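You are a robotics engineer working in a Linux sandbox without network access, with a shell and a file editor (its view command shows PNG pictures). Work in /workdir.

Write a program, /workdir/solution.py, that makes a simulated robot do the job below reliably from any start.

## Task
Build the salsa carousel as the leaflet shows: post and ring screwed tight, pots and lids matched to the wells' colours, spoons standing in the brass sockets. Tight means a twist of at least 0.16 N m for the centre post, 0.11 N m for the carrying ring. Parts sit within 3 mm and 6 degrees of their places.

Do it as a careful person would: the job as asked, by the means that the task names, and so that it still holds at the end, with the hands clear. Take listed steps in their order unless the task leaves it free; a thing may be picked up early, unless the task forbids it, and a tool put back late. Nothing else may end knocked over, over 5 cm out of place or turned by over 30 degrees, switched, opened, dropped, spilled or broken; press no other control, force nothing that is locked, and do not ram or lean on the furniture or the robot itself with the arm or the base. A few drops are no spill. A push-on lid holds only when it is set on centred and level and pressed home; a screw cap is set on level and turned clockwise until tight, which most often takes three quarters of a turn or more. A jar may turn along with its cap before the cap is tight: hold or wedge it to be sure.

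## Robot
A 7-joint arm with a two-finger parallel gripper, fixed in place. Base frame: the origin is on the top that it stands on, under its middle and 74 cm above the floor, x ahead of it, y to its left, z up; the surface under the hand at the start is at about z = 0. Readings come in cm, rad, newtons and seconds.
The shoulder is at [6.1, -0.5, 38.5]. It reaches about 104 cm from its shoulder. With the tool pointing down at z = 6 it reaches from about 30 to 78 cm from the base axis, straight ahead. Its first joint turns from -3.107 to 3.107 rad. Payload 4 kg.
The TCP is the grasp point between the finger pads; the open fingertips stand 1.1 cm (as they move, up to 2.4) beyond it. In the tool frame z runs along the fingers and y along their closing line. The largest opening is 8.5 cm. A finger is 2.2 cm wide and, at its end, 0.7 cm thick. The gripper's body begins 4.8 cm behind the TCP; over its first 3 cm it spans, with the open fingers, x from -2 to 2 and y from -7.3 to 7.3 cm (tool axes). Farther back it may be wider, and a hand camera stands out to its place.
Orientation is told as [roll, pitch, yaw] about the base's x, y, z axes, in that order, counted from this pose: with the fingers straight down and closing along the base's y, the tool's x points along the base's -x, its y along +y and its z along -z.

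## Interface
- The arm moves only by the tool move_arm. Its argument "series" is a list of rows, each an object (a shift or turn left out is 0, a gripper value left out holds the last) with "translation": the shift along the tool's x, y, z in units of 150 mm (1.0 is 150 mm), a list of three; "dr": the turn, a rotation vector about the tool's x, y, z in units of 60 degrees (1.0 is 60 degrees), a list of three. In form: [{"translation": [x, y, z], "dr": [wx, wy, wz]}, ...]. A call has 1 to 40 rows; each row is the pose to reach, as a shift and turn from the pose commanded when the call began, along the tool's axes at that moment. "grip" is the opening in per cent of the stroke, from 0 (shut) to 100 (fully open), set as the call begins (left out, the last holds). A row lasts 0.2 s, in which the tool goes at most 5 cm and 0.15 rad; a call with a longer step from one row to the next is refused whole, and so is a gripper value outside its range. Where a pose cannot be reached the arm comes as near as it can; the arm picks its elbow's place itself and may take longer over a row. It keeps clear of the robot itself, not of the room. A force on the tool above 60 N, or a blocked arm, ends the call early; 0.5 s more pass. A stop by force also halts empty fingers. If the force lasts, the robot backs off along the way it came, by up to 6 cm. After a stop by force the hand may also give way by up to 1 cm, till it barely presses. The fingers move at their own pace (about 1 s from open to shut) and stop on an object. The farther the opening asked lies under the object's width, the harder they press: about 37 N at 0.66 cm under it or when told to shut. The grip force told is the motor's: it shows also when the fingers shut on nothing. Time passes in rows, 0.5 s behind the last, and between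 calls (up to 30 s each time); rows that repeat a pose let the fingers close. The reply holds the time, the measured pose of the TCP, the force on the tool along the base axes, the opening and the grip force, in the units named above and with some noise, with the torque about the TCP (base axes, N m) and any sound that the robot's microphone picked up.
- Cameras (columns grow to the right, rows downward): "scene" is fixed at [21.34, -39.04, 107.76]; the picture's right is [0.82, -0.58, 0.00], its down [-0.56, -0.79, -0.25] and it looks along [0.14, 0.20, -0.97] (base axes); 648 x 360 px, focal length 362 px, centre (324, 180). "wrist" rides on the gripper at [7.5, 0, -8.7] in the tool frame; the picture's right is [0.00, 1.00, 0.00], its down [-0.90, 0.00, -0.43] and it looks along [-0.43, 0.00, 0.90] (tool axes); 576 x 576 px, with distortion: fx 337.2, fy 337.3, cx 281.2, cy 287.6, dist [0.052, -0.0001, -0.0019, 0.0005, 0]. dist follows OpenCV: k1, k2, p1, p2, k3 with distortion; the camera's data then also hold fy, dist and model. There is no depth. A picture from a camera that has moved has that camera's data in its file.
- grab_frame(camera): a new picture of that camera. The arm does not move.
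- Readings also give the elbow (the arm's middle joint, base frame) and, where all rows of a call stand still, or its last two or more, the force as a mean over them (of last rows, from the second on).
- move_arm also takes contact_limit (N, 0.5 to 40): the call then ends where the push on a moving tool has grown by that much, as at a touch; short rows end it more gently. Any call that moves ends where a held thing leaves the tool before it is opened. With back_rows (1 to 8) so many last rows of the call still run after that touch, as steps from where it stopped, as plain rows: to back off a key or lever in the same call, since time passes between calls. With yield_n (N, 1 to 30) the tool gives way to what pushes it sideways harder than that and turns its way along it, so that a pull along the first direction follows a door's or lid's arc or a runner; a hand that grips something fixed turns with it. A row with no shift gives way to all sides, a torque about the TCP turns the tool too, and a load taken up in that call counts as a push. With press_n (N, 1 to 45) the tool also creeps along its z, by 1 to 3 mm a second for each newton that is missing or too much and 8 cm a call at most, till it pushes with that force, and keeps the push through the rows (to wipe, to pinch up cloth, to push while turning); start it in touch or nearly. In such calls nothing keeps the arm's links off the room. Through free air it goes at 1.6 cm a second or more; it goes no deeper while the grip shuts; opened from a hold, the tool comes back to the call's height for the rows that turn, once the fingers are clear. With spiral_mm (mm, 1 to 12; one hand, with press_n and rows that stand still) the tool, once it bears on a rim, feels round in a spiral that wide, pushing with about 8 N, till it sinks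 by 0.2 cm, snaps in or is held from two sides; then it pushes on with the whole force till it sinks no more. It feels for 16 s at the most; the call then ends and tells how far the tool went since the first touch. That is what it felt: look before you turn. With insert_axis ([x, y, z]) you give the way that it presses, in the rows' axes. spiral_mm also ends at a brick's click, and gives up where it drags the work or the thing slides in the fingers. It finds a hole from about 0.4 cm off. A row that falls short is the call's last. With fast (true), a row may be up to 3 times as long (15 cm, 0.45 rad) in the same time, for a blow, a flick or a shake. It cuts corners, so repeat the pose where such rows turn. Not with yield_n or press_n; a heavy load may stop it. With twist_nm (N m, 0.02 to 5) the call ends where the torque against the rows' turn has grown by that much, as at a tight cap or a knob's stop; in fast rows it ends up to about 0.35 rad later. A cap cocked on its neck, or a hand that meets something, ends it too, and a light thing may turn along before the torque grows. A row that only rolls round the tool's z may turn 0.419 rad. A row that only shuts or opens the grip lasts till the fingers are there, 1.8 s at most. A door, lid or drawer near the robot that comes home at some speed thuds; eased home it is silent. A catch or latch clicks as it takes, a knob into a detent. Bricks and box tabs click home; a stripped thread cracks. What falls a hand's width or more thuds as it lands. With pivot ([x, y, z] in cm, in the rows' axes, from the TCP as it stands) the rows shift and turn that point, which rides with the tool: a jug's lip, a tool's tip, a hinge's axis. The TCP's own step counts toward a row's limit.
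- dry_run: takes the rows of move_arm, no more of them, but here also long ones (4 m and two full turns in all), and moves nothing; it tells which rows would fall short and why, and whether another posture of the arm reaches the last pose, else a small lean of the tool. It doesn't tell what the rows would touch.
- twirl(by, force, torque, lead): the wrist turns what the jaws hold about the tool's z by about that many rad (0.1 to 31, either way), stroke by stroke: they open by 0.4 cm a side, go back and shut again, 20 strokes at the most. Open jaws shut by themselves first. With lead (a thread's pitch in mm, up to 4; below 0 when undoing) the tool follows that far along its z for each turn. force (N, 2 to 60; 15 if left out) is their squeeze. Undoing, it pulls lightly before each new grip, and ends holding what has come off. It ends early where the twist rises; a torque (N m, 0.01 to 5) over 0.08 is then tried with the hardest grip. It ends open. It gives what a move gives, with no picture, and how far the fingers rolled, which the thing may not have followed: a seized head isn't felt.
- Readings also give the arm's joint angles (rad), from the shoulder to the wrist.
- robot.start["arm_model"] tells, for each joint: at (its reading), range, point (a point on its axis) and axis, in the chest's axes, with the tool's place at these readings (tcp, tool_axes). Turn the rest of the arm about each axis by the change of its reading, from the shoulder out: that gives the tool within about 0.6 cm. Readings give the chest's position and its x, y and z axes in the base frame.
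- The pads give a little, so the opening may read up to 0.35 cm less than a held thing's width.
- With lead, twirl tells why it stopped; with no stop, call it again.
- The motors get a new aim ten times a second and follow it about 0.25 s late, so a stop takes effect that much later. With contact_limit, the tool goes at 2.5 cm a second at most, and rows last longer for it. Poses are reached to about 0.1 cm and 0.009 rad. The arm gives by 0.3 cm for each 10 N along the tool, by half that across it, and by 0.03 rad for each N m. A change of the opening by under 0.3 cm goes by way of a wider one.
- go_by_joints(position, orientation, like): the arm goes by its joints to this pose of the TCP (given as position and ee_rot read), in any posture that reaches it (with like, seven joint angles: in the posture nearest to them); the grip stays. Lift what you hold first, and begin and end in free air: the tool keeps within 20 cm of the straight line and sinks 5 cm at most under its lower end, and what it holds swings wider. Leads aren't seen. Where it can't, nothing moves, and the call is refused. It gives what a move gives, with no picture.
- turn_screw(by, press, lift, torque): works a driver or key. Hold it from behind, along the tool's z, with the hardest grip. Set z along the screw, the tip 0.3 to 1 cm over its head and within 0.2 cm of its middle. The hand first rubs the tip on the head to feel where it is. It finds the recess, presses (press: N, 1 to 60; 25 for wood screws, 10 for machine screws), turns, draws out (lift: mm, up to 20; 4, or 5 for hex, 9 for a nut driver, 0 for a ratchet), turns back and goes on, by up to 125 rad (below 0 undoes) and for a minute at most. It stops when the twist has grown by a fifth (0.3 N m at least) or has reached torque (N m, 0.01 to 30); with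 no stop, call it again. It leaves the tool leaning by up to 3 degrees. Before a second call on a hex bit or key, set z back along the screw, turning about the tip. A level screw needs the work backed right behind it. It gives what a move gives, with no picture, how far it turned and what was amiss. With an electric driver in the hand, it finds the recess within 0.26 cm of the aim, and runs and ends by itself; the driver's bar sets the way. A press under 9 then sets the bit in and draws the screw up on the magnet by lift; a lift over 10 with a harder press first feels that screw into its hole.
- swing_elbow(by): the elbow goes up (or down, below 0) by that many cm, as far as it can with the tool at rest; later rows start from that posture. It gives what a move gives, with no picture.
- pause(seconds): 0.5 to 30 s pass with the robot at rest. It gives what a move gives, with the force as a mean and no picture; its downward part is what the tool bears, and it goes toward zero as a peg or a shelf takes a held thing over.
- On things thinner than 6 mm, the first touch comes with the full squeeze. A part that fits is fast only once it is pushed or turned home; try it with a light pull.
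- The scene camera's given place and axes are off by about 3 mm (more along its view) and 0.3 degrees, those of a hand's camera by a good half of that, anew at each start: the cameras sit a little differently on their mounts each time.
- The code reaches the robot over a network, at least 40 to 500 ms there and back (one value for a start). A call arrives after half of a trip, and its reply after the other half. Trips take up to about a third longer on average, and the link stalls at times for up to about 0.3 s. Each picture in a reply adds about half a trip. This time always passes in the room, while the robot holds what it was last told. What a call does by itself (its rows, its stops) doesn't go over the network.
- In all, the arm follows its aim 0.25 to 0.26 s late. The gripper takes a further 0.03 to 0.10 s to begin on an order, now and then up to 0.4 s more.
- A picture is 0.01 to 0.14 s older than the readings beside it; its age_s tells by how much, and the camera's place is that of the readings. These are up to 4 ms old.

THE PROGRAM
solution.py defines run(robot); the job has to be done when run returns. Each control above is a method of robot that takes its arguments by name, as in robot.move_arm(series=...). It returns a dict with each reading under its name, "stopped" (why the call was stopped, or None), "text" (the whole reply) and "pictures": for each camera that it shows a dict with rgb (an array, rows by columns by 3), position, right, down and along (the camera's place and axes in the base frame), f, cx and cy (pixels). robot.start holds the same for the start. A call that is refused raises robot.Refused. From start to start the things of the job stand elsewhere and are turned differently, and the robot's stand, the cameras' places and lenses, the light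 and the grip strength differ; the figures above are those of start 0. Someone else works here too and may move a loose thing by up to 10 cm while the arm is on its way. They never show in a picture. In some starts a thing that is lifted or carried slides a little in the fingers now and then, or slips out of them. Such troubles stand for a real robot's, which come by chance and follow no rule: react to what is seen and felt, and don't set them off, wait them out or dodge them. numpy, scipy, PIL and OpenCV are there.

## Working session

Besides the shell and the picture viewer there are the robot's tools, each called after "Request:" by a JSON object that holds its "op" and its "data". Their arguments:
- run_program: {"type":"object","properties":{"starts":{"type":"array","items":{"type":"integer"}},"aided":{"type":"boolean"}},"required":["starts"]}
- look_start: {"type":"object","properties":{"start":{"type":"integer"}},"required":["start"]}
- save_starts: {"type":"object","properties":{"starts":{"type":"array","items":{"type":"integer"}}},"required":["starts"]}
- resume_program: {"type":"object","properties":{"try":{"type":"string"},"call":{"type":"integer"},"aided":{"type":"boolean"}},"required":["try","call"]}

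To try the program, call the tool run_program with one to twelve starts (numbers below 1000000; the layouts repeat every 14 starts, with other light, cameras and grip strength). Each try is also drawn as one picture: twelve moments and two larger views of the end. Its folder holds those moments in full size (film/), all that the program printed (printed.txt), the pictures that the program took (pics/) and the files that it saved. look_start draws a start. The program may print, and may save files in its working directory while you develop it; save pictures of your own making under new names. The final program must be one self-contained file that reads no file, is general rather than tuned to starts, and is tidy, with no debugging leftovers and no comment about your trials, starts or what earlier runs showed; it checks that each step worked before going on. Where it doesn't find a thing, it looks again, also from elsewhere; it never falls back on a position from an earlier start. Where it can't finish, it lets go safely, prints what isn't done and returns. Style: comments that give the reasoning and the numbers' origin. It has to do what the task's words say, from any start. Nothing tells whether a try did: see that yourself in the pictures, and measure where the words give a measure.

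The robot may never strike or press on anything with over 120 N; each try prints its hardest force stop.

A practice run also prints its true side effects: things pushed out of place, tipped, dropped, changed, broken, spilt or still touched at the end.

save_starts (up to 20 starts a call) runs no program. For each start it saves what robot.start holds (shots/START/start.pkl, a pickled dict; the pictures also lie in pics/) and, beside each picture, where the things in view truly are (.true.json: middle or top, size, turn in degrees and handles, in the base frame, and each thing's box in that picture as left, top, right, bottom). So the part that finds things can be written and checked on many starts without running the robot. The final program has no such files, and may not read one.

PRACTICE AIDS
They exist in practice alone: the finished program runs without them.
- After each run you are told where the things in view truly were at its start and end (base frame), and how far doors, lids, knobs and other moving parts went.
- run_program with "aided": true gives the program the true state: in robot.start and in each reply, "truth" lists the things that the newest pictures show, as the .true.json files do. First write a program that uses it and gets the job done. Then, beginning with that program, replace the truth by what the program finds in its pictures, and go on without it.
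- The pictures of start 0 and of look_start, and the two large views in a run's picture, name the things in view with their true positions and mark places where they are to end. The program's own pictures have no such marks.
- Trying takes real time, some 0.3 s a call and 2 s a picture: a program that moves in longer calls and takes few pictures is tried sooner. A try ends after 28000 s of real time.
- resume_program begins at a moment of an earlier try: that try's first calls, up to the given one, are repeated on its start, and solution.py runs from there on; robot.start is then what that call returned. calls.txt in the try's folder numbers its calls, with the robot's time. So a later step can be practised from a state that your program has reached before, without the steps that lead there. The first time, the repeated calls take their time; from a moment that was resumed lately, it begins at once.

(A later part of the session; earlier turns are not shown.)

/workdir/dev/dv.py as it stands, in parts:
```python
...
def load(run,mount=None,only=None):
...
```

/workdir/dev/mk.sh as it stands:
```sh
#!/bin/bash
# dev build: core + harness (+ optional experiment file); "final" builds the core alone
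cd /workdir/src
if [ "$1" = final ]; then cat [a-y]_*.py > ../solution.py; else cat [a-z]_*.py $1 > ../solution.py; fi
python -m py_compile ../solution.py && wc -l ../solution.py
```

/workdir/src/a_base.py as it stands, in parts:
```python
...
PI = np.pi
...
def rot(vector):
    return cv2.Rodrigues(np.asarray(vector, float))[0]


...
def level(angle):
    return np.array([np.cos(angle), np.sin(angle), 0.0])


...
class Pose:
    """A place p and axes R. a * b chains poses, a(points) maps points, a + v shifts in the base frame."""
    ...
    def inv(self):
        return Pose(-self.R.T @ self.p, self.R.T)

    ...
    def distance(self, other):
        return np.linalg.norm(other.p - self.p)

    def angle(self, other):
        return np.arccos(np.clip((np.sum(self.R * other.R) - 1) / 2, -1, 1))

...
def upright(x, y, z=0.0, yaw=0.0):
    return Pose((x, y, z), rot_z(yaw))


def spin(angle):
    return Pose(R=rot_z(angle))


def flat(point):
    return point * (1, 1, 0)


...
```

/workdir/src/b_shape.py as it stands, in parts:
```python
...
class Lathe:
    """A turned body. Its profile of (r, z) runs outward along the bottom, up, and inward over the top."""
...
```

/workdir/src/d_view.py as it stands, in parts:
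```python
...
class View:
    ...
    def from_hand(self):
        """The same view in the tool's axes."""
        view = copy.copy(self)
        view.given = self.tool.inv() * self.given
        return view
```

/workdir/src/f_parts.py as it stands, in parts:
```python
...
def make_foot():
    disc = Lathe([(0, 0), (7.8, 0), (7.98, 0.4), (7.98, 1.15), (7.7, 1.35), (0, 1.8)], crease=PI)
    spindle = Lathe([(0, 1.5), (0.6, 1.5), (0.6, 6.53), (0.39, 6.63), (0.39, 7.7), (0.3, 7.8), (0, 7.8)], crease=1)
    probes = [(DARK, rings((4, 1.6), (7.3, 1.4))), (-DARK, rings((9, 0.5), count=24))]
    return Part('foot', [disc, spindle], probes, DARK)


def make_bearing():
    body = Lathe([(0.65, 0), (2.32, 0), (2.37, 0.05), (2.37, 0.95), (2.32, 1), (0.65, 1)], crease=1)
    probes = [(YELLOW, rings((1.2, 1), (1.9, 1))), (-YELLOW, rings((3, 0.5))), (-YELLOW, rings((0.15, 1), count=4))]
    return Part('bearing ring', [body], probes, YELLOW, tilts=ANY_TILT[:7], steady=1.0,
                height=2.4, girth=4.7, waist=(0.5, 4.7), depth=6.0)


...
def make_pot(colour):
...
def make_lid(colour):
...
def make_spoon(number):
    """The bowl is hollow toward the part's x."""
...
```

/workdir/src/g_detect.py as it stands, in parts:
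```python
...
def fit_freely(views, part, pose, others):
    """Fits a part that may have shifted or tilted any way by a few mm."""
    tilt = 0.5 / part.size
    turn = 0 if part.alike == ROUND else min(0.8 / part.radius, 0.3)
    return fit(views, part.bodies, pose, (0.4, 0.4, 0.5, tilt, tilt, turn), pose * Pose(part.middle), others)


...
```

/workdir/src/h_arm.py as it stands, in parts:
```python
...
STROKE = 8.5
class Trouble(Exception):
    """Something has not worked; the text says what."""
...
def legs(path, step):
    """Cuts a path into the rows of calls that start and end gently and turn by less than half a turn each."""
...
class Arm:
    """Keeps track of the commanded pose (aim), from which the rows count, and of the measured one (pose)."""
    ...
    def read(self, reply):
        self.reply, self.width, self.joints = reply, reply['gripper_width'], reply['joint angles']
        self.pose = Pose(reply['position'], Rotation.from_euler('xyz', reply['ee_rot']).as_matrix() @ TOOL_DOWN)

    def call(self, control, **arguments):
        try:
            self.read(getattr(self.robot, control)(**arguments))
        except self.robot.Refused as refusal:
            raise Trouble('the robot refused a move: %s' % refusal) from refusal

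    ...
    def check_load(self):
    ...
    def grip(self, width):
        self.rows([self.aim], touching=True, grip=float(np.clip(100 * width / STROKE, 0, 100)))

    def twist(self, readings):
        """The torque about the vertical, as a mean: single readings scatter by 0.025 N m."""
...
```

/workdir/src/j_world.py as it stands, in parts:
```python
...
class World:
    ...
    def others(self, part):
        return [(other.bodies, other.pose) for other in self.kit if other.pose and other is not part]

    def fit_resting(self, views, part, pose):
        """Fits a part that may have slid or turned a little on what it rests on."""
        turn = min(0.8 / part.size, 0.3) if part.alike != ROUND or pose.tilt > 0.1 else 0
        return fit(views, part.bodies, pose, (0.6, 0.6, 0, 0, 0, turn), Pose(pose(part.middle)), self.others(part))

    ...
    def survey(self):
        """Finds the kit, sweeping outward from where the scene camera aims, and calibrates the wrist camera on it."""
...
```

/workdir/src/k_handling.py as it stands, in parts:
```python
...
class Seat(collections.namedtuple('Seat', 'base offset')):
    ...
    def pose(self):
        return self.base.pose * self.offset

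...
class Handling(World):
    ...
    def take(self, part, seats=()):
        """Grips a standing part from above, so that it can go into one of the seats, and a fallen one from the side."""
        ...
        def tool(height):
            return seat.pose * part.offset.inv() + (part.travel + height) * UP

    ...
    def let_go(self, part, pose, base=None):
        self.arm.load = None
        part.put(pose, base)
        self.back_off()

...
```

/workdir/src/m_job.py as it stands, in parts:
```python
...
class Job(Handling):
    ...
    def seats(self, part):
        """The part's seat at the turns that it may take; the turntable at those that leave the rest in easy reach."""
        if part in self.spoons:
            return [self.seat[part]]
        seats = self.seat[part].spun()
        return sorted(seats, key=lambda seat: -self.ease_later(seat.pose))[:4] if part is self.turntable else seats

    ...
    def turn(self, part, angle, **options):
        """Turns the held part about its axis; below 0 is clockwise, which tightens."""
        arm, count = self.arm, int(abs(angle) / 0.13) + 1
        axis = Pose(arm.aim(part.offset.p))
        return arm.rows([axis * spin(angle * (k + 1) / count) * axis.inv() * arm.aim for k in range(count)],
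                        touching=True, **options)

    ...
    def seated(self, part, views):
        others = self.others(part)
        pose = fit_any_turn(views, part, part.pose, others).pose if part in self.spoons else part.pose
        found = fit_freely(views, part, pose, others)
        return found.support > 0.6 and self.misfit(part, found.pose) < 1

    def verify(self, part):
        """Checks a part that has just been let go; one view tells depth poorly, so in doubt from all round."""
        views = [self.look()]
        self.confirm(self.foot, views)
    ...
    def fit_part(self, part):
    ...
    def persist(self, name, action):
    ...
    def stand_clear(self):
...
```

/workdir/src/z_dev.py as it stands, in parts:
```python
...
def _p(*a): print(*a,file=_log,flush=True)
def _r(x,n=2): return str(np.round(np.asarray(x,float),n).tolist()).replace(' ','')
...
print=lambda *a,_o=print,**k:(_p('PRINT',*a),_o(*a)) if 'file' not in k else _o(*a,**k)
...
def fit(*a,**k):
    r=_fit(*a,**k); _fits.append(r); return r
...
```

View /tmp/a.png

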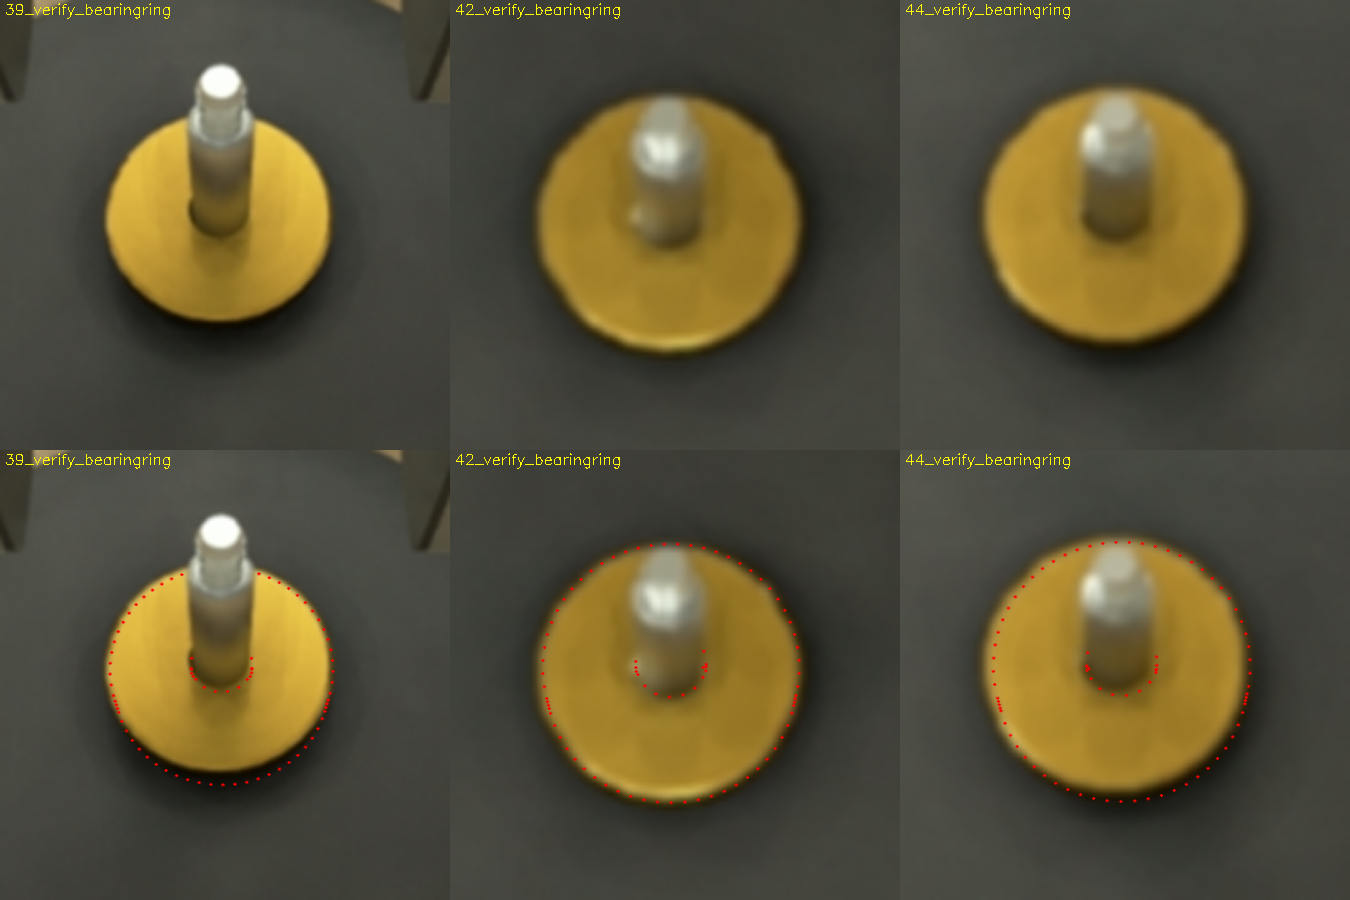

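```bash
cd /workdir/dev; export OMP_NUM_THREADS=1; cat > t12.py <<'E'
from dv import *
f=make_foot()
models={'old':make_bearing().bodies,
 'sharp':[Lathe([(0.65,0),(2.36,0),(2.36,1),(0.65,1)])],
 'top':[Lathe([(0.65, 0), (2.32, 0), (2.37, 0.05), (2.37, 1), (0.65, 1)], crease=1)],
 'top2':[Lathe([(0.65, 0), (2.2, 0), (2.37, 0.15), (2.37, 1), (0.65, 1)], crease=1)]}
res={k:collections.defaultdict(list) for k in models}
for r in sorted(glob.glob('/workdir/runs/018_*')):
    V=load(os.path.basename(r),only=lambda n:'bearing' in n)
    ver=[v for n,v in V.items() if 'verify' in n][:5]
    for k,bodies in models.items():
        b=make_bearing(); b.bodies=bodies
        def T(v,name): 
            return np.array([t for t in v.truth if t['name']==name][0]['centre'])
        P=Pose(T(ver[-1],'bearing ring')-b.middle); F=Pose(flat(P.p))
        for tag,vs in (('v1',ver[:1]),('v4',ver[1:])):
            if not vs: continue
            g=fit_freely(vs,b,P,[(f.bodies,F)]); off=P.inv()*g.pose
            res[k][tag].append([g.support,np.linalg.norm(off(b.middle)-b.middle),np.degrees(off.tilt)])
        for v in [v for n,v in V.items() if 'take' in n][:2]:
            P=Pose(T(v,'bearing ring')-b.middle)
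            g=fit([v],bodies,P+(0.2,-0.2,0),(0.6,0.6,0,0,0,0)); res[k]['take'].append([g.support,g.pose.distance(P),0])
        for v in [v for n,v in V.items() if 'set_in' in n][:1]:
            P=v.tool.inv()*Pose(T(v,'bearing ring')-b.middle); pad=Pose((0,0,1.2))
            g=fit([v.from_hand()],bodies,P,(0.5,0.12,0.6,0,0.12,0),pad); res[k]['held'].append([g.support,g.pose.distance(P),np.degrees(g.pose.angle(P))])
for k in models:
    for tag,a in res[k].items():
        a=np.array(a); print(k,tag,'sup min %.2f mean %.2f | d mean %.2f max %.2f | tilt mean %.1f max %.1f'%(a[:,0].min(),a[:,0].mean(),a[:,1].mean(),a[:,1].max(),a[:,2].mean(),a[:,2].max()))
E
python t12.py
```

```text
old v1 sup min 0.70 mean 0.82 | d mean 0.23 max 0.32 | tilt mean 7.8 max 9.8
old v4 sup min 0.79 mean 0.82 | d mean 0.13 max 0.26 | tilt mean 3.7 max 12.4
old take sup min 0.71 mean 0.82 | d mean 0.08 max 0.18 | tilt mean 0.0 max 0.0
old held sup min 0.83 mean 0.89 | d mean 0.09 max 0.14 | tilt mean 0.3 max 0.6
sharp v1 sup min 0.85 mean 0.89 | d mean 0.07 max 0.10 | tilt mean 2.3 max 3.0
sharp v4 sup min 0.77 mean 0.85 | d mean 0.07 max 0.11 | tilt mean 1.3 max 3.5
sharp take sup min 0.59 mean 0.69 | d mean 0.08 max 0.19 | tilt mean 0.0 max 0.0
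sharp held sup min 0.62 mean 0.79 | d mean 0.14 max 0.25 | tilt mean 1.9 max 3.3
top v1 sup min 0.86 mean 0.89 | d mean 0.07 max 0.18 | tilt mean 1.9 max 3.0
top v4 sup min 0.81 mean 0.87 | d mean 0.07 max 0.10 | tilt mean 0.4 max 1.2
top take sup min 0.53 mean 0.66 | d mean 0.08 max 0.18 | tilt mean 0.0 max 0.0
top held sup min 0.68 mean 0.76 | d mean 0.14 max 0.24 | tilt mean 2.3 max 2.8
top2 v1 sup min 0.82 mean 0.87 | d mean 0.07 max 0.12 | tilt mean 1.5 max 2.3
top2 v4 sup min 0.78 mean 0.85 | d mean 0.07 max 0.10 | tilt mean 0.5 max 1.3
top2 take sup min 0.57 mean 0.70 | d mean 0.07 max 0.16 | tilt mean 0.0 max 0.0
top2 held sup min 0.75 mean 0.77 | d mean 0.12 max 0.44 | tilt mean 1.1 max 1.7
```

```bash
cd /workdir/dev; export OMP_NUM_THREADS=1; cat > t13.py <<'E'
from dv import *
import re
mk={'bearing':make_bearing,'turntable':make_turntable,'post':make_post,'ring':make_ring,'pot':lambda:make_pot('red'),'lid':lambda:make_lid('red'),'spoon':lambda:make_spoon(1)}
KEY={'bearing':'bearing ring','turntable':'turntable','post':'centre post','ring':'carrying ring','pot':'salsa pot','lid':'pot lid','spoon':'salsa spoon'}
PARTS={k:f() for k,f in mk.items()}
def pose_of(k,t):
    mid=np.array([0,0,5.4]) if k=='spoon' else PARTS[k].middle
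    return upright(*(t['centre']-mid),np.radians(t['yaw'])+{'turntable':PI/2,'spoon':-PI/2}.get(k,0))
res=collections.defaultdict(list)
for r in sorted(glob.glob('/workdir/runs/018_*'))[int(sys.argv[1])::2]:
    V=load(os.path.basename(r),only=lambda n:'verify' in n)
    G=collections.defaultdict(list)
    for n,v in V.items(): G[n.split('_')[2]].append(v)
    for name,vs in G.items():
        k=[k for k in mk if k in name][0]; part=PARTS[k]
        if k not in('bearing','ring','pot','lid'): continue
        v=vs[0]; t=min((t for t in v.truth if t['name']==KEY[k]),key=lambda t:np.linalg.norm(t['centre'][:2]-v.tool.p[:2]))
        P=pose_of(k,t); others=[(PARTS[j].bodies,pose_of(j,u)) for j in mk for u in v.truth if u['name']==KEY[j] and u is not t]
        if k=='bearing': others.append((make_foot().bodies,Pose(flat(P.p))))
        for tag,w in (('1',vs[:1]),('4',vs[1:5])):
            if not w: continue
            row=[]
            for Q in (P,P+(0,0,-0.5),(P*Pose(R=rot([0.14,0,0])))+(0,0,-0.3),(P*Pose(R=rot([0,0.14,0])))+(0,0,-0.3)):
                fr=fit_freely(w,part,Q,others); lv=fit(w,part.bodies,Q,(0.6,0.6,0,0,0,0.3*(k=='ring')),Pose(Q(part.middle)),others)
                row+=[fr.support-lv.support,lv.pose.distance(Q)]
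            res[k+tag].append(row)
for k,a in res.items():
    a=np.array(a); print(k.ljust(9),len(a),'true: diff max %.2f mean %.2f d max %.2f'%(a[:,0].max(),a[:,0].mean(),a[:,1].max()),*['| diff min %.2f mean %.2f d mean %.2f'%(a[:,j].min(),a[:,j].mean(),a[:,j+1].mean()) for j in (2,4,6)])
E
python t13.py 0 > /tmp/o0 & python t13.py 1 > /tmp/o1; wait; cat /tmp/o0 /tmp/o1
```

```text
bearing1  6 true: diff max 0.21 mean -0.04 d max 0.16 | diff min 0.12 mean 0.18 d mean 0.38 | diff min 0.04 mean 0.14 d mean 0.25 | diff min 0.15 mean 0.21 d mean 0.26
bearing4  6 true: diff max 0.02 mean -0.00 d max 0.08 | diff min 0.35 mean 0.39 d mean 0.14 | diff min 0.18 mean 0.22 d mean 0.13 | diff min 0.15 mean 0.26 d mean 0.12
ring1     6 true: diff max 0.06 mean -0.03 d max 0.08 | diff min -0.21 mean -0.03 d mean 0.29 | diff min -0.03 mean 0.10 d mean 0.22 | diff min -0.29 mean 0.02 d mean 0.24
pot1      18 true: diff max 0.06 mean 0.03 d max 0.13 | diff min 0.04 mean 0.25 d mean 0.20 | diff min -0.01 mean 0.21 d mean 0.52 | diff min 0.05 mean 0.25 d mean 0.69
lid1      18 true: diff max 0.12 mean -0.00 d max 0.11 | diff min -0.06 mean 0.20 d mean 0.25 | diff min 0.10 mean 0.28 d mean 0.19 | diff min 0.14 mean 0.26 d mean 0.25
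lid4      4 true: diff max 0.13 mean 0.05 d max 0.07 | diff min 0.27 mean 0.29 d mean 0.21 | diff min 0.21 mean 0.28 d mean 0.14 | diff min 0.25 mean 0.28 d mean 0.18
ring4     3 true: diff max 0.09 mean 0.03 d max 0.07 | diff min 0.03 mean 0.21 d mean 0.17 | diff min 0.08 mean 0.10 d mean 0.18 | diff min 0.24 mean 0.28 d mean 0.38
bearing1  6 true: diff max 0.08 mean -0.01 d max 0.10 | diff min 0.05 mean 0.13 d mean 0.40 | diff min -0.01 mean 0.11 d mean 0.28 | diff min 0.02 mean 0.13 d mean 0.28
bearing4  6 true: diff max 0.05 mean -0.00 d max 0.10 | diff min 0.32 mean 0.39 d mean 0.11 | diff min 0.14 mean 0.22 d mean 0.14 | diff min 0.12 mean 0.24 d mean 0.12
ring1     6 true: diff max 0.08 mean -0.04 d max 0.11 | diff min -0.20 mean -0.05 d mean 0.29 | diff min -0.16 mean 0.01 d mean 0.26 | diff min -0.10 mean 0.04 d mean 0.36
pot1      18 true: diff max 0.12 mean 0.04 d max 0.15 | diff min 0.05 mean 0.22 d mean 0.19 | diff min 0.02 mean 0.19 d mean 0.65 | diff min 0.06 mean 0.24 d mean 0.66
lid1      18 true: diff max 0.04 mean -0.02 d max 0.15 | diff min -0.09 mean 0.23 d mean 0.33 | diff min 0.15 mean 0.27 d mean 0.19 | diff min 0.10 mean 0.25 d mean 0.23
lid4      6 true: diff max 0.10 mean 0.03 d max 0.08 | diff min 0.27 mean 0.30 d mean 0.17 | diff min 0.20 mean 0.24 d mean 0.17 | diff min 0.11 mean 0.19 d mean 0.20
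ring4     2 true: diff max 0.13 mean 0.07 d max 0.05 | diff min 0.26 mean 0.30 d mean 0.19 | diff min 0.07 mean 0.07 d mean 0.29 | diff min 0.22 mean 0.24 d mean 0.19
```

```bash
cd /workdir; sed -n 436,447p runs/018_start27/log.txt | cut -c1-220; cat > dev/sub.py <<'E'
def sub(f,a,b):
    f='/workdir/src/'+f; s=open(f).read(); assert s.count(a)==1,(f,a,s.count(a)); open(f,'w').write(s.replace(a,b))
E
python - <<'E'
import sys; sys.path.insert(0,'/workdir/dev')
from sub import sub
sub('m_job.py','''        found = fit_freely(views, part, pose, others)
        return found.support > 0.6''','''        found = fit_freely(views, part, pose, others)
        if len(views) > 1:
            # Seen from all round, a part that does sit high or tilted fits some 0.2 worse if it is taken as level.
            resting = self.fit_resting(views, part, pose)
            found = resting if resting.support > found.support - 0.08 else found
        return found.support > 0.6''')
E
cat > dev/exp4.py <<'E'

_FEET={0:(36.0,-5.9),1:(29.5,24.9),2:(31.6,23.9),4:(30.2,26.6),5:(29.0,24.6),6:(30.5,23.6),8:(29.4,23.8),9:(29.5,24.7),10:(32.1,27.4),11:(29.2,25.2),12:(29.7,26.2),13:(27.9,27.9)}
_PLAN={0:'A',1:'A',2:'A',4:'A',5:'B',6:'B',8:'B',9:'B',10:'C',11:'C',12:'C',13:'C'}
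_SEED=1
def _truth_of(part):
    key='salsa pot' if part.name.endswith('pot') else 'pot lid' if part.name.endswith('lid') else 'salsa spoon' if part.name[-1].isdigit() else part.name
    return [(t['centre'],t['tilt']) for t in _S['truth'] or [] if t['name']==key]
def _arm_drops(job,names,rng):
    pending=set(names); rows0=Arm.rows; follow0=Arm.follow
    def follow(self,path):
        part=self.load
        if not(part and part.name in pending and _S['tag'].startswith('set_in') and len(path)>5): return follow0(self,path)
        pending.discard(part.name)
        poses=[p for leg in legs([self.aim]+path,3.5) for p in leg]
        k=int(np.clip(rng.uniform(0.1,1.0)*len(poses),1,len(poses)-1))
        for a in range(0,k,20): rows0(self,poses[a:min(a+20,k)])
        _p('DROP',part.name,'at',_r(part.pose.p),'row',k,'of',len(poses)); self.load=None
        rows0(self,poses[k:k+3],grip=float(min(100,100*(self.width+1.2)/STROKE)))
        self.call('pause',seconds=0.6); self.grip(0); self.load=part; self.check_load()
        _p('DROP FAILED'); raise Trouble('emulated')
    Arm.follow=follow
    loc=Job.locate
    def locate(self,part,g):
        try: return loc(self,part,g)
        finally: _p('  TRUTH',part.name,_truth_of(part))
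    Job.locate=locate
def _loosen(job,part):
    job.take(part,job.seats(part)); out=[]
    for k in range(12):
        job.turn(part,0.03); out.append(job.arm.twist(4))
    _p('LOOSEN',part.name,_r(out)); print('loosen',part.name,_r(out))
    job.let_go(part,job.seat[part].pose*spin(part.pose.yaw-job.seat[part].pose.yaw),job.foot)
    job.persist(part.name,lambda:job.fit_part(part))
def _experiment(robot):
    c=[t for t in robot.start['truth'] if t['name']=='carousel foot'][0]['centre']
    lay=min(_FEET,key=lambda k:np.hypot(_FEET[k][0]-c[0],_FEET[k][1]-c[1])); plan=_PLAN[lay]
    job=Job(robot); rng=np.random.default_rng(100*_SEED+lay); print('plan',plan)
    drops={'A':[job.bearing,job.turntable,job.post,job.ring],'B':job.pots+job.lids,'C':job.spoons}[plan]
    _arm_drops(job,[p.name for p in drops],rng)
    job.survey()
    try:
        for part in job.seat:
            job.persist(part.name,lambda:job.fit_part(part))
            if plan=='A' and part.torque and lay<2: _loosen(job,part)
            if part is drops[-1]: break
        print('done')
    except Trouble as t: print(t)
    job.stand_clear()
E
dev/mk.sh /workdir/dev/exp4.py
```

```text
  c 346 move_ 1  [62.82,20.61,4.58] [0.0,-0.1,-2.88] F [0.5,-0.7,-0.8] T -0.03 w 7.69 j [0.0,-0.0,1.0,-0.1] t 550.6  
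  c 347 move_ 1  [62.84,20.6,4.61] [0.0,-0.1,-2.88] F [0.6,-0.1,-0.5] T -0.02 w 7.69 j [0.0,-0.0,1.0,-0.1] t 551.4  
  c 348 move_ 1 {'grip': 0.0} [62.78,20.57,4.63] [-0.0,-0.1,-2.88] F [-0.1,0.0,-0.0] T -0.04 w 5.93 j [-0.0,-0.0,1.0,-0.1] t 553.1  
LIFT green pot
  c 349 move_ 1  [62.77,20.58,5.43] [-0.0,-0.1,-2.88] F [0.5,-0.6,-0.3] T 0.01 w 5.93 j [-0.0,-0.0,1.0,-0.1] t 553.9  
SET_IN green pot
  c 350 move_ 1  [62.75,20.67,7.6] [-0.0,-0.1,-2.88] F [0.2,-0.4,-1.1] T 0.01 w 5.93 j [-0.0,-0.0,1.1,-0.1] t 555.0  
  c 351 move_ 15  [48.43,12.6,8.19] [-0.0,-0.06,2.88] F [0.0,-0.6,0.1] T 0.03 w 0.0 j [0.1,-0.2,0.6,-0.4] t 557.2 STOP row 8: the held thing left the tool; the commanded pose is now the measured one 
  c 352 pause 0 {'seconds': 1.0} [48.51,12.62,8.17] [-0.0,-0.06,2.88] F [0.1,-0.1,0.1] T 0.02 w 0.0 j [0.1,-0.2,0.6,-0.4] t 558.8  
PRINT green pot: it slipped out of the fingers
RECOVER 
  c 353 move_ 1 {'grip': 11.8} [48.51,12.63,8.17] [-0.0,-0.06,2.88] F [-0.2,-0.0,0.1] T 0.02 w 1.01 j [0.1,-0.2,0.6,-0.4] t 559.8  
1901 ../solution.py
```

Request:
{"op": "run_program", "data": {"starts": [28,29,30,32,33,34,36,37,38,39,40,41], "aided": true}}

```text
start 28: the simulator could not run this start; take another

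start 29: the program ran to its end; ended at 665 s after 415 calls; force stops 0; side effects: none; picture: runs/019_start29/film.png
truly, at the start (base frame, cm): carousel foot middle [29.5, 24.9, 3.9], turned -1.0 degrees; bearing ring middle [20.2, 39.5, 0.5], turned 80.0 degrees; turntable middle [4.2, 32.6, 1.9], turned 6.0 degrees; salsa pot middle [55.6, 18.6, 2.6], turned 74.0 degrees; pot lid middle [64.8, 29.2, 1.7], turned 92.0 degrees; salsa spoon middle [45.1, 36.8, 6.0], turned 3.0 degrees; salsa pot middle [66.1, 16.0, 2.6], turned 88.0 degrees; pot lid middle [44.6, 29.1, 1.7], turned 98.0 degrees; salsa spoon middle [51.1, 37.1, 6.0], turned 3.0 degrees; salsa pot middle [44.6, 19.0, 2.6], turned 53.0 degrees; pot lid middle [56.3, 28.4, 1.7], turned 80.0 degrees; salsa spoon middle [57.0, 37.5, 6.0], turned 3.0 degrees; centre post middle [30.1, 41.4, 4.8], turned 66.0 degrees; carrying ring middle [38.1, 42.4, 2.7], turned 5.0 degrees; spoon block middle [51.1, 37.1, 1.5], turned 3.0 degrees
truly, at the end (base frame, cm): turntable middle [29.5, 24.9, 4.7], turned -30.0 degrees; salsa pot middle [55.6, 18.6, 2.6], turned 74.0 degrees; pot lid middle [64.8, 29.2, 1.7], turned 92.0 degrees; salsa spoon middle [45.1, 36.8, 6.0], turned 3.0 degrees; salsa pot middle [66.1, 16.0, 2.6], turned 88.0 degrees; pot lid middle [44.8, 29.1, 1.7], turned 98.0 degrees; salsa spoon middle [51.1, 37.1, 6.0], turned 3.0 degrees; salsa pot middle [44.6, 19.0, 2.6], turned 53.0 degrees; pot lid middle [56.3, 28.4, 1.7], turned 80.0 degrees; salsa spoon middle [57.0, 37.5, 6.0], turned 3.0 degrees; centre post middle [29.5, 24.9, 11.3], turned -123.0 degrees; carrying ring middle [40.0, 35.1, 0.8], turned -25.0 degrees; salsa carousel leaflet middle [32.5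, 55.6, 13.3], turned 2.0 degrees; spoon block middle [51.1, 37.1, 1.5], turned 3.0 degrees
plan A
bearing ring: it slipped out of the fingers
turntable: it slipped out of the fingers
centre post: it slipped out of the fingers
loosen centre post [-0.22,-0.21,-0.22,-0.19,-0.16,-0.12,-0.08,-0.13,-0.08,-0.04,-0.01,-0.01]
carrying ring: it slipped out of the fingers
carrying ring: there is no room for the hand
carrying ring: there is no room for the hand
carrying ring: there is no room for the hand
carrying ring: there is no room for the hand
carrying ring: there is no room for the hand
carrying ring: there is no room for the hand
carrying ring: there is no room for the hand
carrying ring: there is no room for the hand
carrying ring: there is no room for the hand
giving up on the carrying ring
calls 415 pics 64 real 1285 cpu 198

start 30: the simulator could not run this start; take another

start 32: the simulator could not run this start; take another

start 33: the program ran to its end; ended at 852 s after 420 calls; force stops 0; side effects: none; picture: runs/019_start33/film.png
truly, at the start (base frame, cm): carousel foot middle [29.0, 24.6, 3.9], turned 3.0 degrees; bearing ring middle [19.5, 41.3, 0.5], turned 85.0 degrees; turntable middle [4.2, 29.6, 1.9], turned 7.0 degrees; salsa pot middle [50.8, 6.9, 2.6], turned 99.0 degrees; pot lid middle [68.9, 29.4, 1.7], turned 79.0 degrees; salsa spoon middle [52.2, 38.0, 6.0], turned 17.0 degrees; salsa pot middle [54.4, 20.5, 2.6], turned 104.0 degrees; pot lid middle [42.6, 23.2, 1.7], turned 88.0 degrees; salsa spoon middle [58.0, 39.7, 6.0], turned 17.0 degrees; salsa pot middle [36.7, 10.0, 2.6], turned 80.0 degrees; pot lid middle [52.1, 29.6, 1.7], turned 109.0 degrees; salsa spoon middle [63.7, 41.4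, 6.0], turned 17.0 degrees; centre post middle [26.2, 38.2, 4.8], turned 59.0 degrees; carrying ring middle [45.8, 37.8, 2.7], turned -21.0 degrees
truly, at the end (base frame, cm): turntable middle [29.1, 24.5, 4.7], turned -45.0 degrees; salsa pot middle [50.8, 6.9, 2.6], turned 99.0 degrees; pot lid middle [68.9, 29.4, 1.7], turned 79.0 degrees; salsa spoon middle [52.2, 38.0, 6.0], turned 17.0 degrees; salsa pot middle [54.4, 20.5, 2.6], turned 104.0 degrees; pot lid middle [42.6, 23.1, 1.7], turned 88.0 degrees; salsa spoon middle [58.0, 39.7, 6.0], turned 17.0 degrees; salsa pot middle [45.4, 30.6, 3.0], turned -179.0 degrees; pot lid middle [52.1, 29.6, 1.7], turned 109.0 degrees; salsa spoon middle [63.7, 41.4, 6.0], turned 17.0 degrees; centre post middle [29.0, 24.6, 11.3], turned 154.0 degrees; carrying ring middle [29.0, 24.6, 17.7], turned -22.0 degrees; salsa carousel leaflet middle [23.7, 55.7, 13.3], turned 0.0 degrees; spoon block middle [58.0, 39.7, 1.5], turned 17.0 degrees
plan B
yellow pot: the yellow pot is not where it was
yellow pot: it slipped out of the fingers
yellow pot: there is no room for the hand
yellow pot: there is no room for the hand
yellow pot: there is no room for the hand
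yellow pot: there is no room for the hand
yellow pot: there is no room for the hand
yellow pot: there is no room for the hand
yellow pot: there is no room for the hand
yellow pot: there is no room for the hand
giving up on the yellow pot
calls 420 pics 68 real 2461 cpu 367

start 34: the program ran to its end; ended at 1466 s after 679 calls; force stops 0; side effects: none; picture: runs/019_start34/film.png
truly, at the start (base frame, cm): carousel foot middle [30.5, 23.5, 3.9], turned 3.0 degrees; bearing ring middle [19.6, 37.5, 0.5], turned 112.0 degrees; turntable middle [3.0, 28.2, 1.9], turned 0.0 degrees; salsa pot middle [55.2, 14.0, 2.6], turned 65.0 degrees; pot lid middle [68.4, 31.5, 1.7], turned 88.0 degrees; salsa spoon middle [48.3, 38.0, 6.0], turned 10.0 degrees; salsa pot middle [65.5, 20.5, 2.6], turned 74.0 degrees; pot lid middle [45.8, 22.1, 1.7], turned 93.0 degrees; salsa spoon middle [54.2, 39.0, 6.0], turned 10.0 degrees; salsa pot middle [33.5, 9.4, 2.6], turned 105.0 degrees; pot lid middle [55.4, 27.5, 1.7], turned 90.0 degrees; salsa spoon middle [60.2, 40.1, 6.0], turned 10.0 degrees; centre post middle [18.2, 26.9, 4.8], turned 85.0 degrees; carrying ring middle [39.3, 36.2, 2.7], turned -27.0 degrees; salsa carousel leaflet middle [39.7, 55.3, 13.3], turned -1.0 degrees; spoon block middle [54.2, 39.0, 1.5], turned 10.0 degrees
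truly, at the end (base frame, cm): turntable middle [30.5, 23.5, 4.7], turned -45.0 degrees; salsa pot middle [24.6, 25.2, 6.2], turned -118.0 degrees; pot lid middle [24.7, 25.1, 9.9], turned 13.0 degrees; salsa spoon middle [48.3, 38.0, 6.0], turned 10.0 degrees; salsa pot middle [32.1, 17.6, 6.2], turned -32.0 degrees; pot lid middle [32.1, 17.5, 9.9], turned -24.0 degrees; salsa spoon middle [54.2, 39.0, 6.0], turned 10.0 degrees; salsa pot middle [34.9, 27.8, 6.2], turned 84.0 degrees; pot lid middle [34.9, 27.8, 9.9], turned -139.0 degrees; salsa spoon middle [60.2, 40.1, 6.0], turned 10.0 degrees; centre post middle [30.6, 23.5, 11.3], turned -176.0 degrees; carrying ring middle [30.6, 23.5, 17.7], turned -24.0 degrees; spoon block middle [54.2, 39.0, 1.5], turned 10.0 degrees; salsa carousel leaflet middle [39.7, 55.3, 13.3], turned -1.0 degrees
plan B
yellow pot: it slipped out of the fingers
red pot: it slipped out of the fingers
green pot: it slipped out of the fingers
yellow lid: it slipped out of the fingers
red lid: it slipped out of the fingers
red lid: the red lid is not to be seen
green lid: it slipped out of the fingers
done
calls 679 pics 134 real 3499 cpu 474

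start 36: the program ran to its end; ended at 964 s after 569 calls; force stops 0; side effects: none; picture: runs/019_start36/film.png
truly, at the start (base frame, cm): carousel foot middle [29.4, 23.8, 3.9], turned 3.0 degrees; bearing ring middle [19.0, 38.6, 0.5], turned 103.0 degrees; turntable middle [2.3, 32.0, 1.9], turned 5.0 degrees; salsa pot middle [54.2, 14.5, 2.6], turned 107.0 degrees; pot lid middle [64.0, 37.9, 1.7], turned 103.0 degrees; salsa spoon middle [40.9, 36.9, 6.0], turned 6.0 degrees; salsa pot middle [64.0, 17.9, 2.6], turned 103.0 degrees; pot lid middle [45.9, 27.0, 1.7], turned 99.0 degrees; salsa spoon middle [46.9, 37.6, 6.0], turned 6.0 degrees; salsa pot middle [41.9, 8.8, 2.6], turned 110.0 degrees; pot lid middle [58.9, 27.8, 1.7], turned 104.0 degrees; salsa spoon middle [52.8, 38.3, 6.0], turned 6.0 degrees; centre post middle [27.8, 41.8, 4.8], turned 92.0 degrees; carrying ring middle [33.2, 37.6, 2.7], turned -2.0 degrees; spoon block middle [46.9, 37.6, 1.5], turned 6.0 degrees
truly, at the end (base frame, cm): turntable middle [29.4, 23.9, 4.7], turned -46.0 degrees; salsa pot middle [23.4, 25.6, 6.2], turned 56.0 degrees; pot lid middle [47.0, 42.9, 1.8], turned 39.0 degrees; salsa spoon middle [40.9, 36.6, 6.0], turned 7.0 degrees; salsa pot middle [31.0, 17.8, 6.2], turned -10.0 degrees; pot lid middle [45.8, 26.9, 1.7], turned 98.0 degrees; salsa spoon middle [46.9, 37.2, 6.0], turned 13.0 degrees; salsa pot middle [33.9, 28.2, 6.2], turned 152.0 degrees; pot lid middle [33.9, 28.3, 9.9], turned 131.0 degrees; salsa spoon middle [52.9, 37.5, 6.0], turned 6.0 degrees; centre post middle [29.4, 23.8, 11.3], turned -139.0 degrees; carrying ring middle [29.4, 23.8, 17.7], turned -22.0 degrees; spoon block middle [46.9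, 37.2, 1.5], turned 6.0 degrees; salsa carousel leaflet middle [29.4, 55.8, 13.3], turned 1.0 degrees
plan B
yellow pot: it slipped out of the fingers
red pot: it slipped out of the fingers
green pot: it slipped out of the fingers
yellow lid: it slipped out of the fingers
red lid: it slipped out of the fingers
red lid: there is no room for the hand
red lid: there is no room for the hand
red lid: there is no room for the hand
red lid: there is no room for the hand
red lid: there is no room for the hand
red lid: there is no room for the hand
red lid: there is no room for the hand
red lid: there is no room for the hand
red lid: there is no room for the hand
giving up on the red lid
calls 569 pics 86 real 1720 cpu 134

start 37: the program ran to its end; ended at 934 s after 432 calls; force stops 0; side effects: none; picture: runs/019_start37/film.png
truly, at the start (base frame, cm): carousel foot middle [29.5, 24.7, 3.9], turned -6.0 degrees; bearing ring middle [21.5, 38.8, 0.5], turned 99.0 degrees; turntable middle [4.9, 33.0, 1.9], turned 5.0 degrees; salsa pot middle [53.1, 21.4, 2.6], turned 82.0 degrees; pot lid middle [66.9, 27.9, 1.7], turned 62.0 degrees; salsa spoon middle [50.8, 39.0, 6.0], turned 6.0 degrees; salsa pot middle [62.8, 11.6, 2.6], turned 123.0 degrees; pot lid middle [44.8, 22.3, 1.7], turned 99.0 degrees; salsa spoon middle [56.8, 39.6, 6.0], turned 6.0 degrees; salsa pot middle [34.2, 8.5, 2.6], turned 79.0 degrees; pot lid middle [49.1, 31.0, 1.7], turned 84.0 degrees; salsa spoon middle [62.7, 40.3, 6.0], turned 6.0 degrees; centre post middle [33.5, 42.9, 4.8], turned 99.0 degrees; carrying ring middle [42.1, 39.1, 2.7], turned -35.0 degrees; salsa carousel leaflet middle [32.5, 56.1, 13.3], turned -1.0 degrees
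truly, at the end (base frame, cm): turntable middle [29.5, 24.7, 4.7], turned -31.0 degrees; salsa pot middle [32.7, 30.0, 6.2], turned 17.0 degrees; pot lid middle [66.9, 27.9, 1.7], turned 62.0 degrees; salsa spoon middle [50.8, 39.0, 6.0], turned 6.0 degrees; salsa pot middle [62.8, 11.6, 2.6], turned 123.0 degrees; pot lid middle [44.8, 22.3, 1.7], turned 99.0 degrees; salsa spoon middle [56.8, 39.6, 6.0], turned 6.0 degrees; salsa pot middle [40.5, 14.6, 3.0], turned 157.0 degrees; pot lid middle [49.1, 31.0, 1.7], turned 84.0 degrees; salsa spoon middle [62.7, 40.3, 6.0], turned 6.0 degrees; centre post middle [29.6, 24.7, 11.3], turned -130.0 degrees; carrying ring middle [29.6, 24.7, 17.7], turned -24.0 degrees; salsa carousel leaflet middle [32.5, 56.1, 13.3], turned -1.0 degrees; spoon block middle [56.8, 39.6, 1.5], turned 6.0 degrees
plan B
yellow pot: it slipped out of the fingers
yellow pot: the yellow pot is not where it was
red pot: the red pot is not where it was
red pot: there is no room for the hand
red pot: there is no room for the hand
red pot: there is no room for the hand
red pot: there is no room for the hand
red pot: there is no room for the hand
red pot: there is no room for the hand
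red pot: there is no room for the hand
red pot: there is no room for the hand
red pot: there is no room for the hand
giving up on the red pot
calls 432 pics 67 real 1694 cpu 130

start 38: the simulator could not run this start; take another

start 39: the program ran to its end; ended at 1489 s after 658 calls; force stops 0; side effects: none; picture: runs/019_start39/film.png
truly, at the start (base frame, cm): carousel foot middle [29.2, 25.2, 3.9], turned 20.0 degrees; bearing ring middle [19.9, 41.5, 0.5], turned 90.0 degrees; turntable middle [4.1, 33.2, 1.9], turned 6.0 degrees; salsa pot middle [54.9, 15.6, 2.6], turned 70.0 degrees; pot lid middle [68.4, 31.4, 1.7], turned 87.0 degrees; salsa spoon middle [52.8, 38.9, 6.0], turned 9.0 degrees; salsa pot middle [63.6, 17.1, 2.6], turned 95.0 degrees; pot lid middle [45.7, 29.5, 1.7], turned 89.0 degrees; salsa spoon middle [58.7, 39.8, 6.0], turned 9.0 degrees; salsa pot middle [45.2, 19.5, 2.6], turned 92.0 degrees; pot lid middle [58.4, 31.5, 1.7], turned 103.0 degrees; salsa spoon middle [64.6, 40.8, 6.0], turned 9.0 degrees; centre post middle [29.9, 40.2, 4.8], turned 56.0 degrees; carrying ring middle [43.7, 37.8, 2.7], turned 15.0 degrees; salsa carousel leaflet middle [29.0, 55.6, 13.3], turned -1.0 degrees; spoon block middle [58.7, 39.8, 1.5], turned 9.0 degrees
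truly, at the end (base frame, cm): turntable middle [29.2, 25.1, 4.7], turned -42.0 degrees; salsa pot middle [23.1, 26.5, 6.2], turned -137.0 degrees; pot lid middle [23.2, 26.4, 9.9], turned -15.0 degrees; salsa spoon middle [53.2, 19.6, 0.5], turned -157.0 degrees; salsa pot middle [31.1, 19.3, 6.2], turned 7.0 degrees; pot lid middle [31.0, 19.3, 9.9], turned 2.0 degrees; salsa spoon middle [58.7, 39.9, 6.0], turned 9.0 degrees; salsa pot middle [33.3, 29.7, 6.2], turned 122.0 degrees; pot lid middle [33.3, 29.7, 9.9], turned 127.0 degrees; salsa spoon middle [64.6, 40.8, 6.0], turned 9.0 degrees; centre post middle [29.2, 25.2, 11.3], turned 150.0 degrees; carrying ring middle [29.2, 25.2, 17.7], turned -25.0 degrees; salsa carousel leaflet middle [29.0, 55.6, 13.3], turned -1.0 degrees; spoon block middle [58.7, 39.9, 1.5], turned 9.0 degrees
plan C
yellow pot: it slipped out of the fingers
yellow lid: the yellow lid is not where it was
spoon 1: it slipped out of the fingers
spoon 1: the fingers met something
spoon 1: the fingers met something
spoon 1: the fingers met something
spoon 1: the fingers met something
spoon 1: the fingers met something
spoon 1: there is no room for the hand
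spoon 1: there is no room for the hand
spoon 1: there is no room for the hand
spoon 1: there is no room for the hand
giving up on the spoon 1
calls 658 pics 125 real 3948 cpu 654

start 40: the program ran to its end; ended at 1405 s after 754 calls; force stops 0; side effects: none; picture: runs/019_start40/film.png
truly, at the start (base frame, cm): carousel foot middle [29.7, 26.2, 3.9], turned -25.0 degrees; bearing ring middle [20.7, 41.8, 0.5], turned 90.0 degrees; turntable middle [5.8, 32.2, 1.9], turned 0.0 degrees; salsa pot middle [53.0, 16.0, 2.6], turned 77.0 degrees; pot lid middle [63.1, 21.2, 1.7], turned 93.0 degrees; salsa spoon middle [49.9, 37.9, 6.0], turned 0.0 degrees; salsa pot middle [63.3, 8.4, 2.6], turned 108.0 degrees; pot lid middle [45.3, 31.1, 1.7], turned 88.0 degrees; salsa spoon middle [55.9, 37.9, 6.0], turned 0.0 degrees; salsa pot middle [35.1, 7.4, 2.6], turned 107.0 degrees; pot lid middle [53.4, 29.0, 1.7], turned 84.0 degrees; salsa spoon middle [61.9, 38.0, 6.0], turned 0.0 degrees; centre post middle [27.5, 40.8, 4.8], turned 88.0 degrees; carrying ring middle [35.5, 40.1, 2.7], turned -3.0 degrees
truly, at the end (base frame, cm): turntable middle [29.7, 26.2, 4.7], turned -25.0 degrees; salsa pot middle [23.6, 25.6, 6.2], turned -133.0 degrees; pot lid middle [23.6, 25.5, 9.9], turned -117.0 degrees; salsa spoon middle [25.5, 32.3, 9.6], turned -144.0 degrees; salsa pot middle [33.2, 21.1, 6.2], turned 37.0 degrees; pot lid middle [33.2, 21.1, 9.9], turned 92.0 degrees; salsa spoon middle [26.6, 19.5, 9.6], turned -25.0 degrees; salsa pot middle [32.3, 31.7, 6.2], turned 141.0 degrees; pot lid middle [32.4, 31.8, 9.9], turned 117.0 degrees; salsa spoon middle [37.1, 26.8, 9.6], turned 93.0 degrees; centre post middle [29.7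, 26.2, 11.3], turned 176.0 degrees; carrying ring middle [29.7, 26.2, 17.7], turned 156.0 degrees; salsa carousel leaflet middle [30.9, 56.2, 13.3], turned 1.0 degrees; spoon block middle [55.9, 38.0, 1.5], turned 0.0 degrees
plan C
spoon 1: it slipped out of the fingers
spoon 1: it keeps changing its place
spoon 1: it keeps changing its place
spoon 1: the fingers met something
spoon 1: the fingers met something
spoon 1: the fingers met something
spoon 1: the fingers met something
spoon 2: it slipped out of the fingers
spoon 3: it slipped out of the fingers
done
calls 754 pics 143 real 4041 cpu 690

start 41: the program ran to its end; ended at 95 s after 40 calls; force stops 0; side effects: none; picture: runs/019_start41/film.png
truly, at the start (base frame, cm): carousel foot middle [27.9, 27.9, 3.9], turned -5.0 degrees; bearing ring middle [21.0, 41.9, 0.5], turned 93.0 degrees; turntable middle [3.1, 29.3, 1.9], turned -6.0 degrees; salsa pot middle [46.6, 11.3, 2.6], turned 102.0 degrees; pot lid middle [68.1, 30.6, 1.7], turned 109.0 degrees; salsa spoon middle [48.7, 36.2, 6.0], turned 13.0 degrees; salsa pot middle [62.7, 20.6, 2.6], turned 125.0 degrees; pot lid middle [41.7, 26.0, 1.7], turned 91.0 degrees; salsa spoon middle [54.5, 37.6, 6.0], turned 13.0 degrees; salsa pot middle [37.7, 9.5, 2.6], turned 70.0 degrees; pot lid middle [52.4, 21.9, 1.7], turned 123.0 degrees; salsa spoon middle [60.4, 38.9, 6.0], turned 13.0 degrees; centre post middle [28.3, 42.0, 4.8], turned 89.0 degrees; carrying ring middle [33.8, 42.8, 2.7], turned -11.0 degrees; salsa carousel leaflet middle [24.5, 56.6, 13.3], turned 0.0 degrees; spoon block middle [54.5, 37.6, 1.5], turned 13.0 degrees
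truly, at the end (base frame, cm): carousel foot middle [30.0, 21.2, 3.9], turned -5.0 degrees; bearing ring middle [33.2, 28.7, 1.6], turned 91.0 degrees; turntable middle [3.1, 29.3, 1.9], turned -6.0 degrees; salsa pot middle [46.6, 11.3, 2.6], turned 102.0 degrees; pot lid middle [68.1, 30.6, 1.7], turned 109.0 degrees; salsa spoon middle [48.7, 36.2, 6.0], turned 13.0 degrees; salsa pot middle [62.7, 20.6, 2.6], turned 125.0 degrees; pot lid middle [41.7, 26.0, 1.7], turned 91.0 degrees; salsa spoon middle [54.5, 37.6, 6.0], turned 13.0 degrees; salsa pot middle [37.7, 9.5, 2.6], turned 70.0 degrees; pot lid middle [52.4, 21.9, 1.7], turned 123.0 degrees; salsa spoon middle [60.4, 38.9, 6.0], turned 13.0 degrees; centre post middle [28.3, 42.0, 4.8], turned 89.0 degrees; carrying ring middle [33.8, 42.8, 2.7], turned -11.0 degrees; spoon block middle [54.5, 37.6, 1.5], turned 13.0 degrees; salsa carousel leaflet middle [24.5, 56.6, 13.3], turned 0.0 degrees
plan C
bearing ring: the foot is not where it was
Traceback (most recent call last):
  File "solution.py", line 1850, in run
    try: globals().get('_experiment',_run)(_Robot(robot))
         ~~~~~~~~~~~~~~~~~~~~~~~~~~~~~~~~~^^^^^^^^^^^^^^^
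  File "solution.py", line 1896, in _experiment
    job.persist(part.name,lambda:job.fit_part(part))
    ~~~~~~~~~~~^^^^^^^^^^^^^^^^^^^^^^^^^^^^^^^^^^^^^
  File "solution.py", line 1746, in persist
    self.recover()
    ~~~~~~~~~~~~^^
  File "solution.py", line 1829, in g
    try: r=f(self,*a,**k)
           ~^^^^^^^^^^^^^
  File "solution.py", line 1738, in recover
    self.find_lost()
    ~~~~~~~~~~~~~~^^
  File "solution.py", line 1687, in find_lost
    seats = self.spoon_holes() if part in self.spoons else [self.seat[part]] * (part in self.seat)
                                                            ~~~~~~~~~^^^^^^
KeyError: <<run_path>.Part object at 0x7fd63184e210>
calls 40 pics 11 real 185 cpu 27
```

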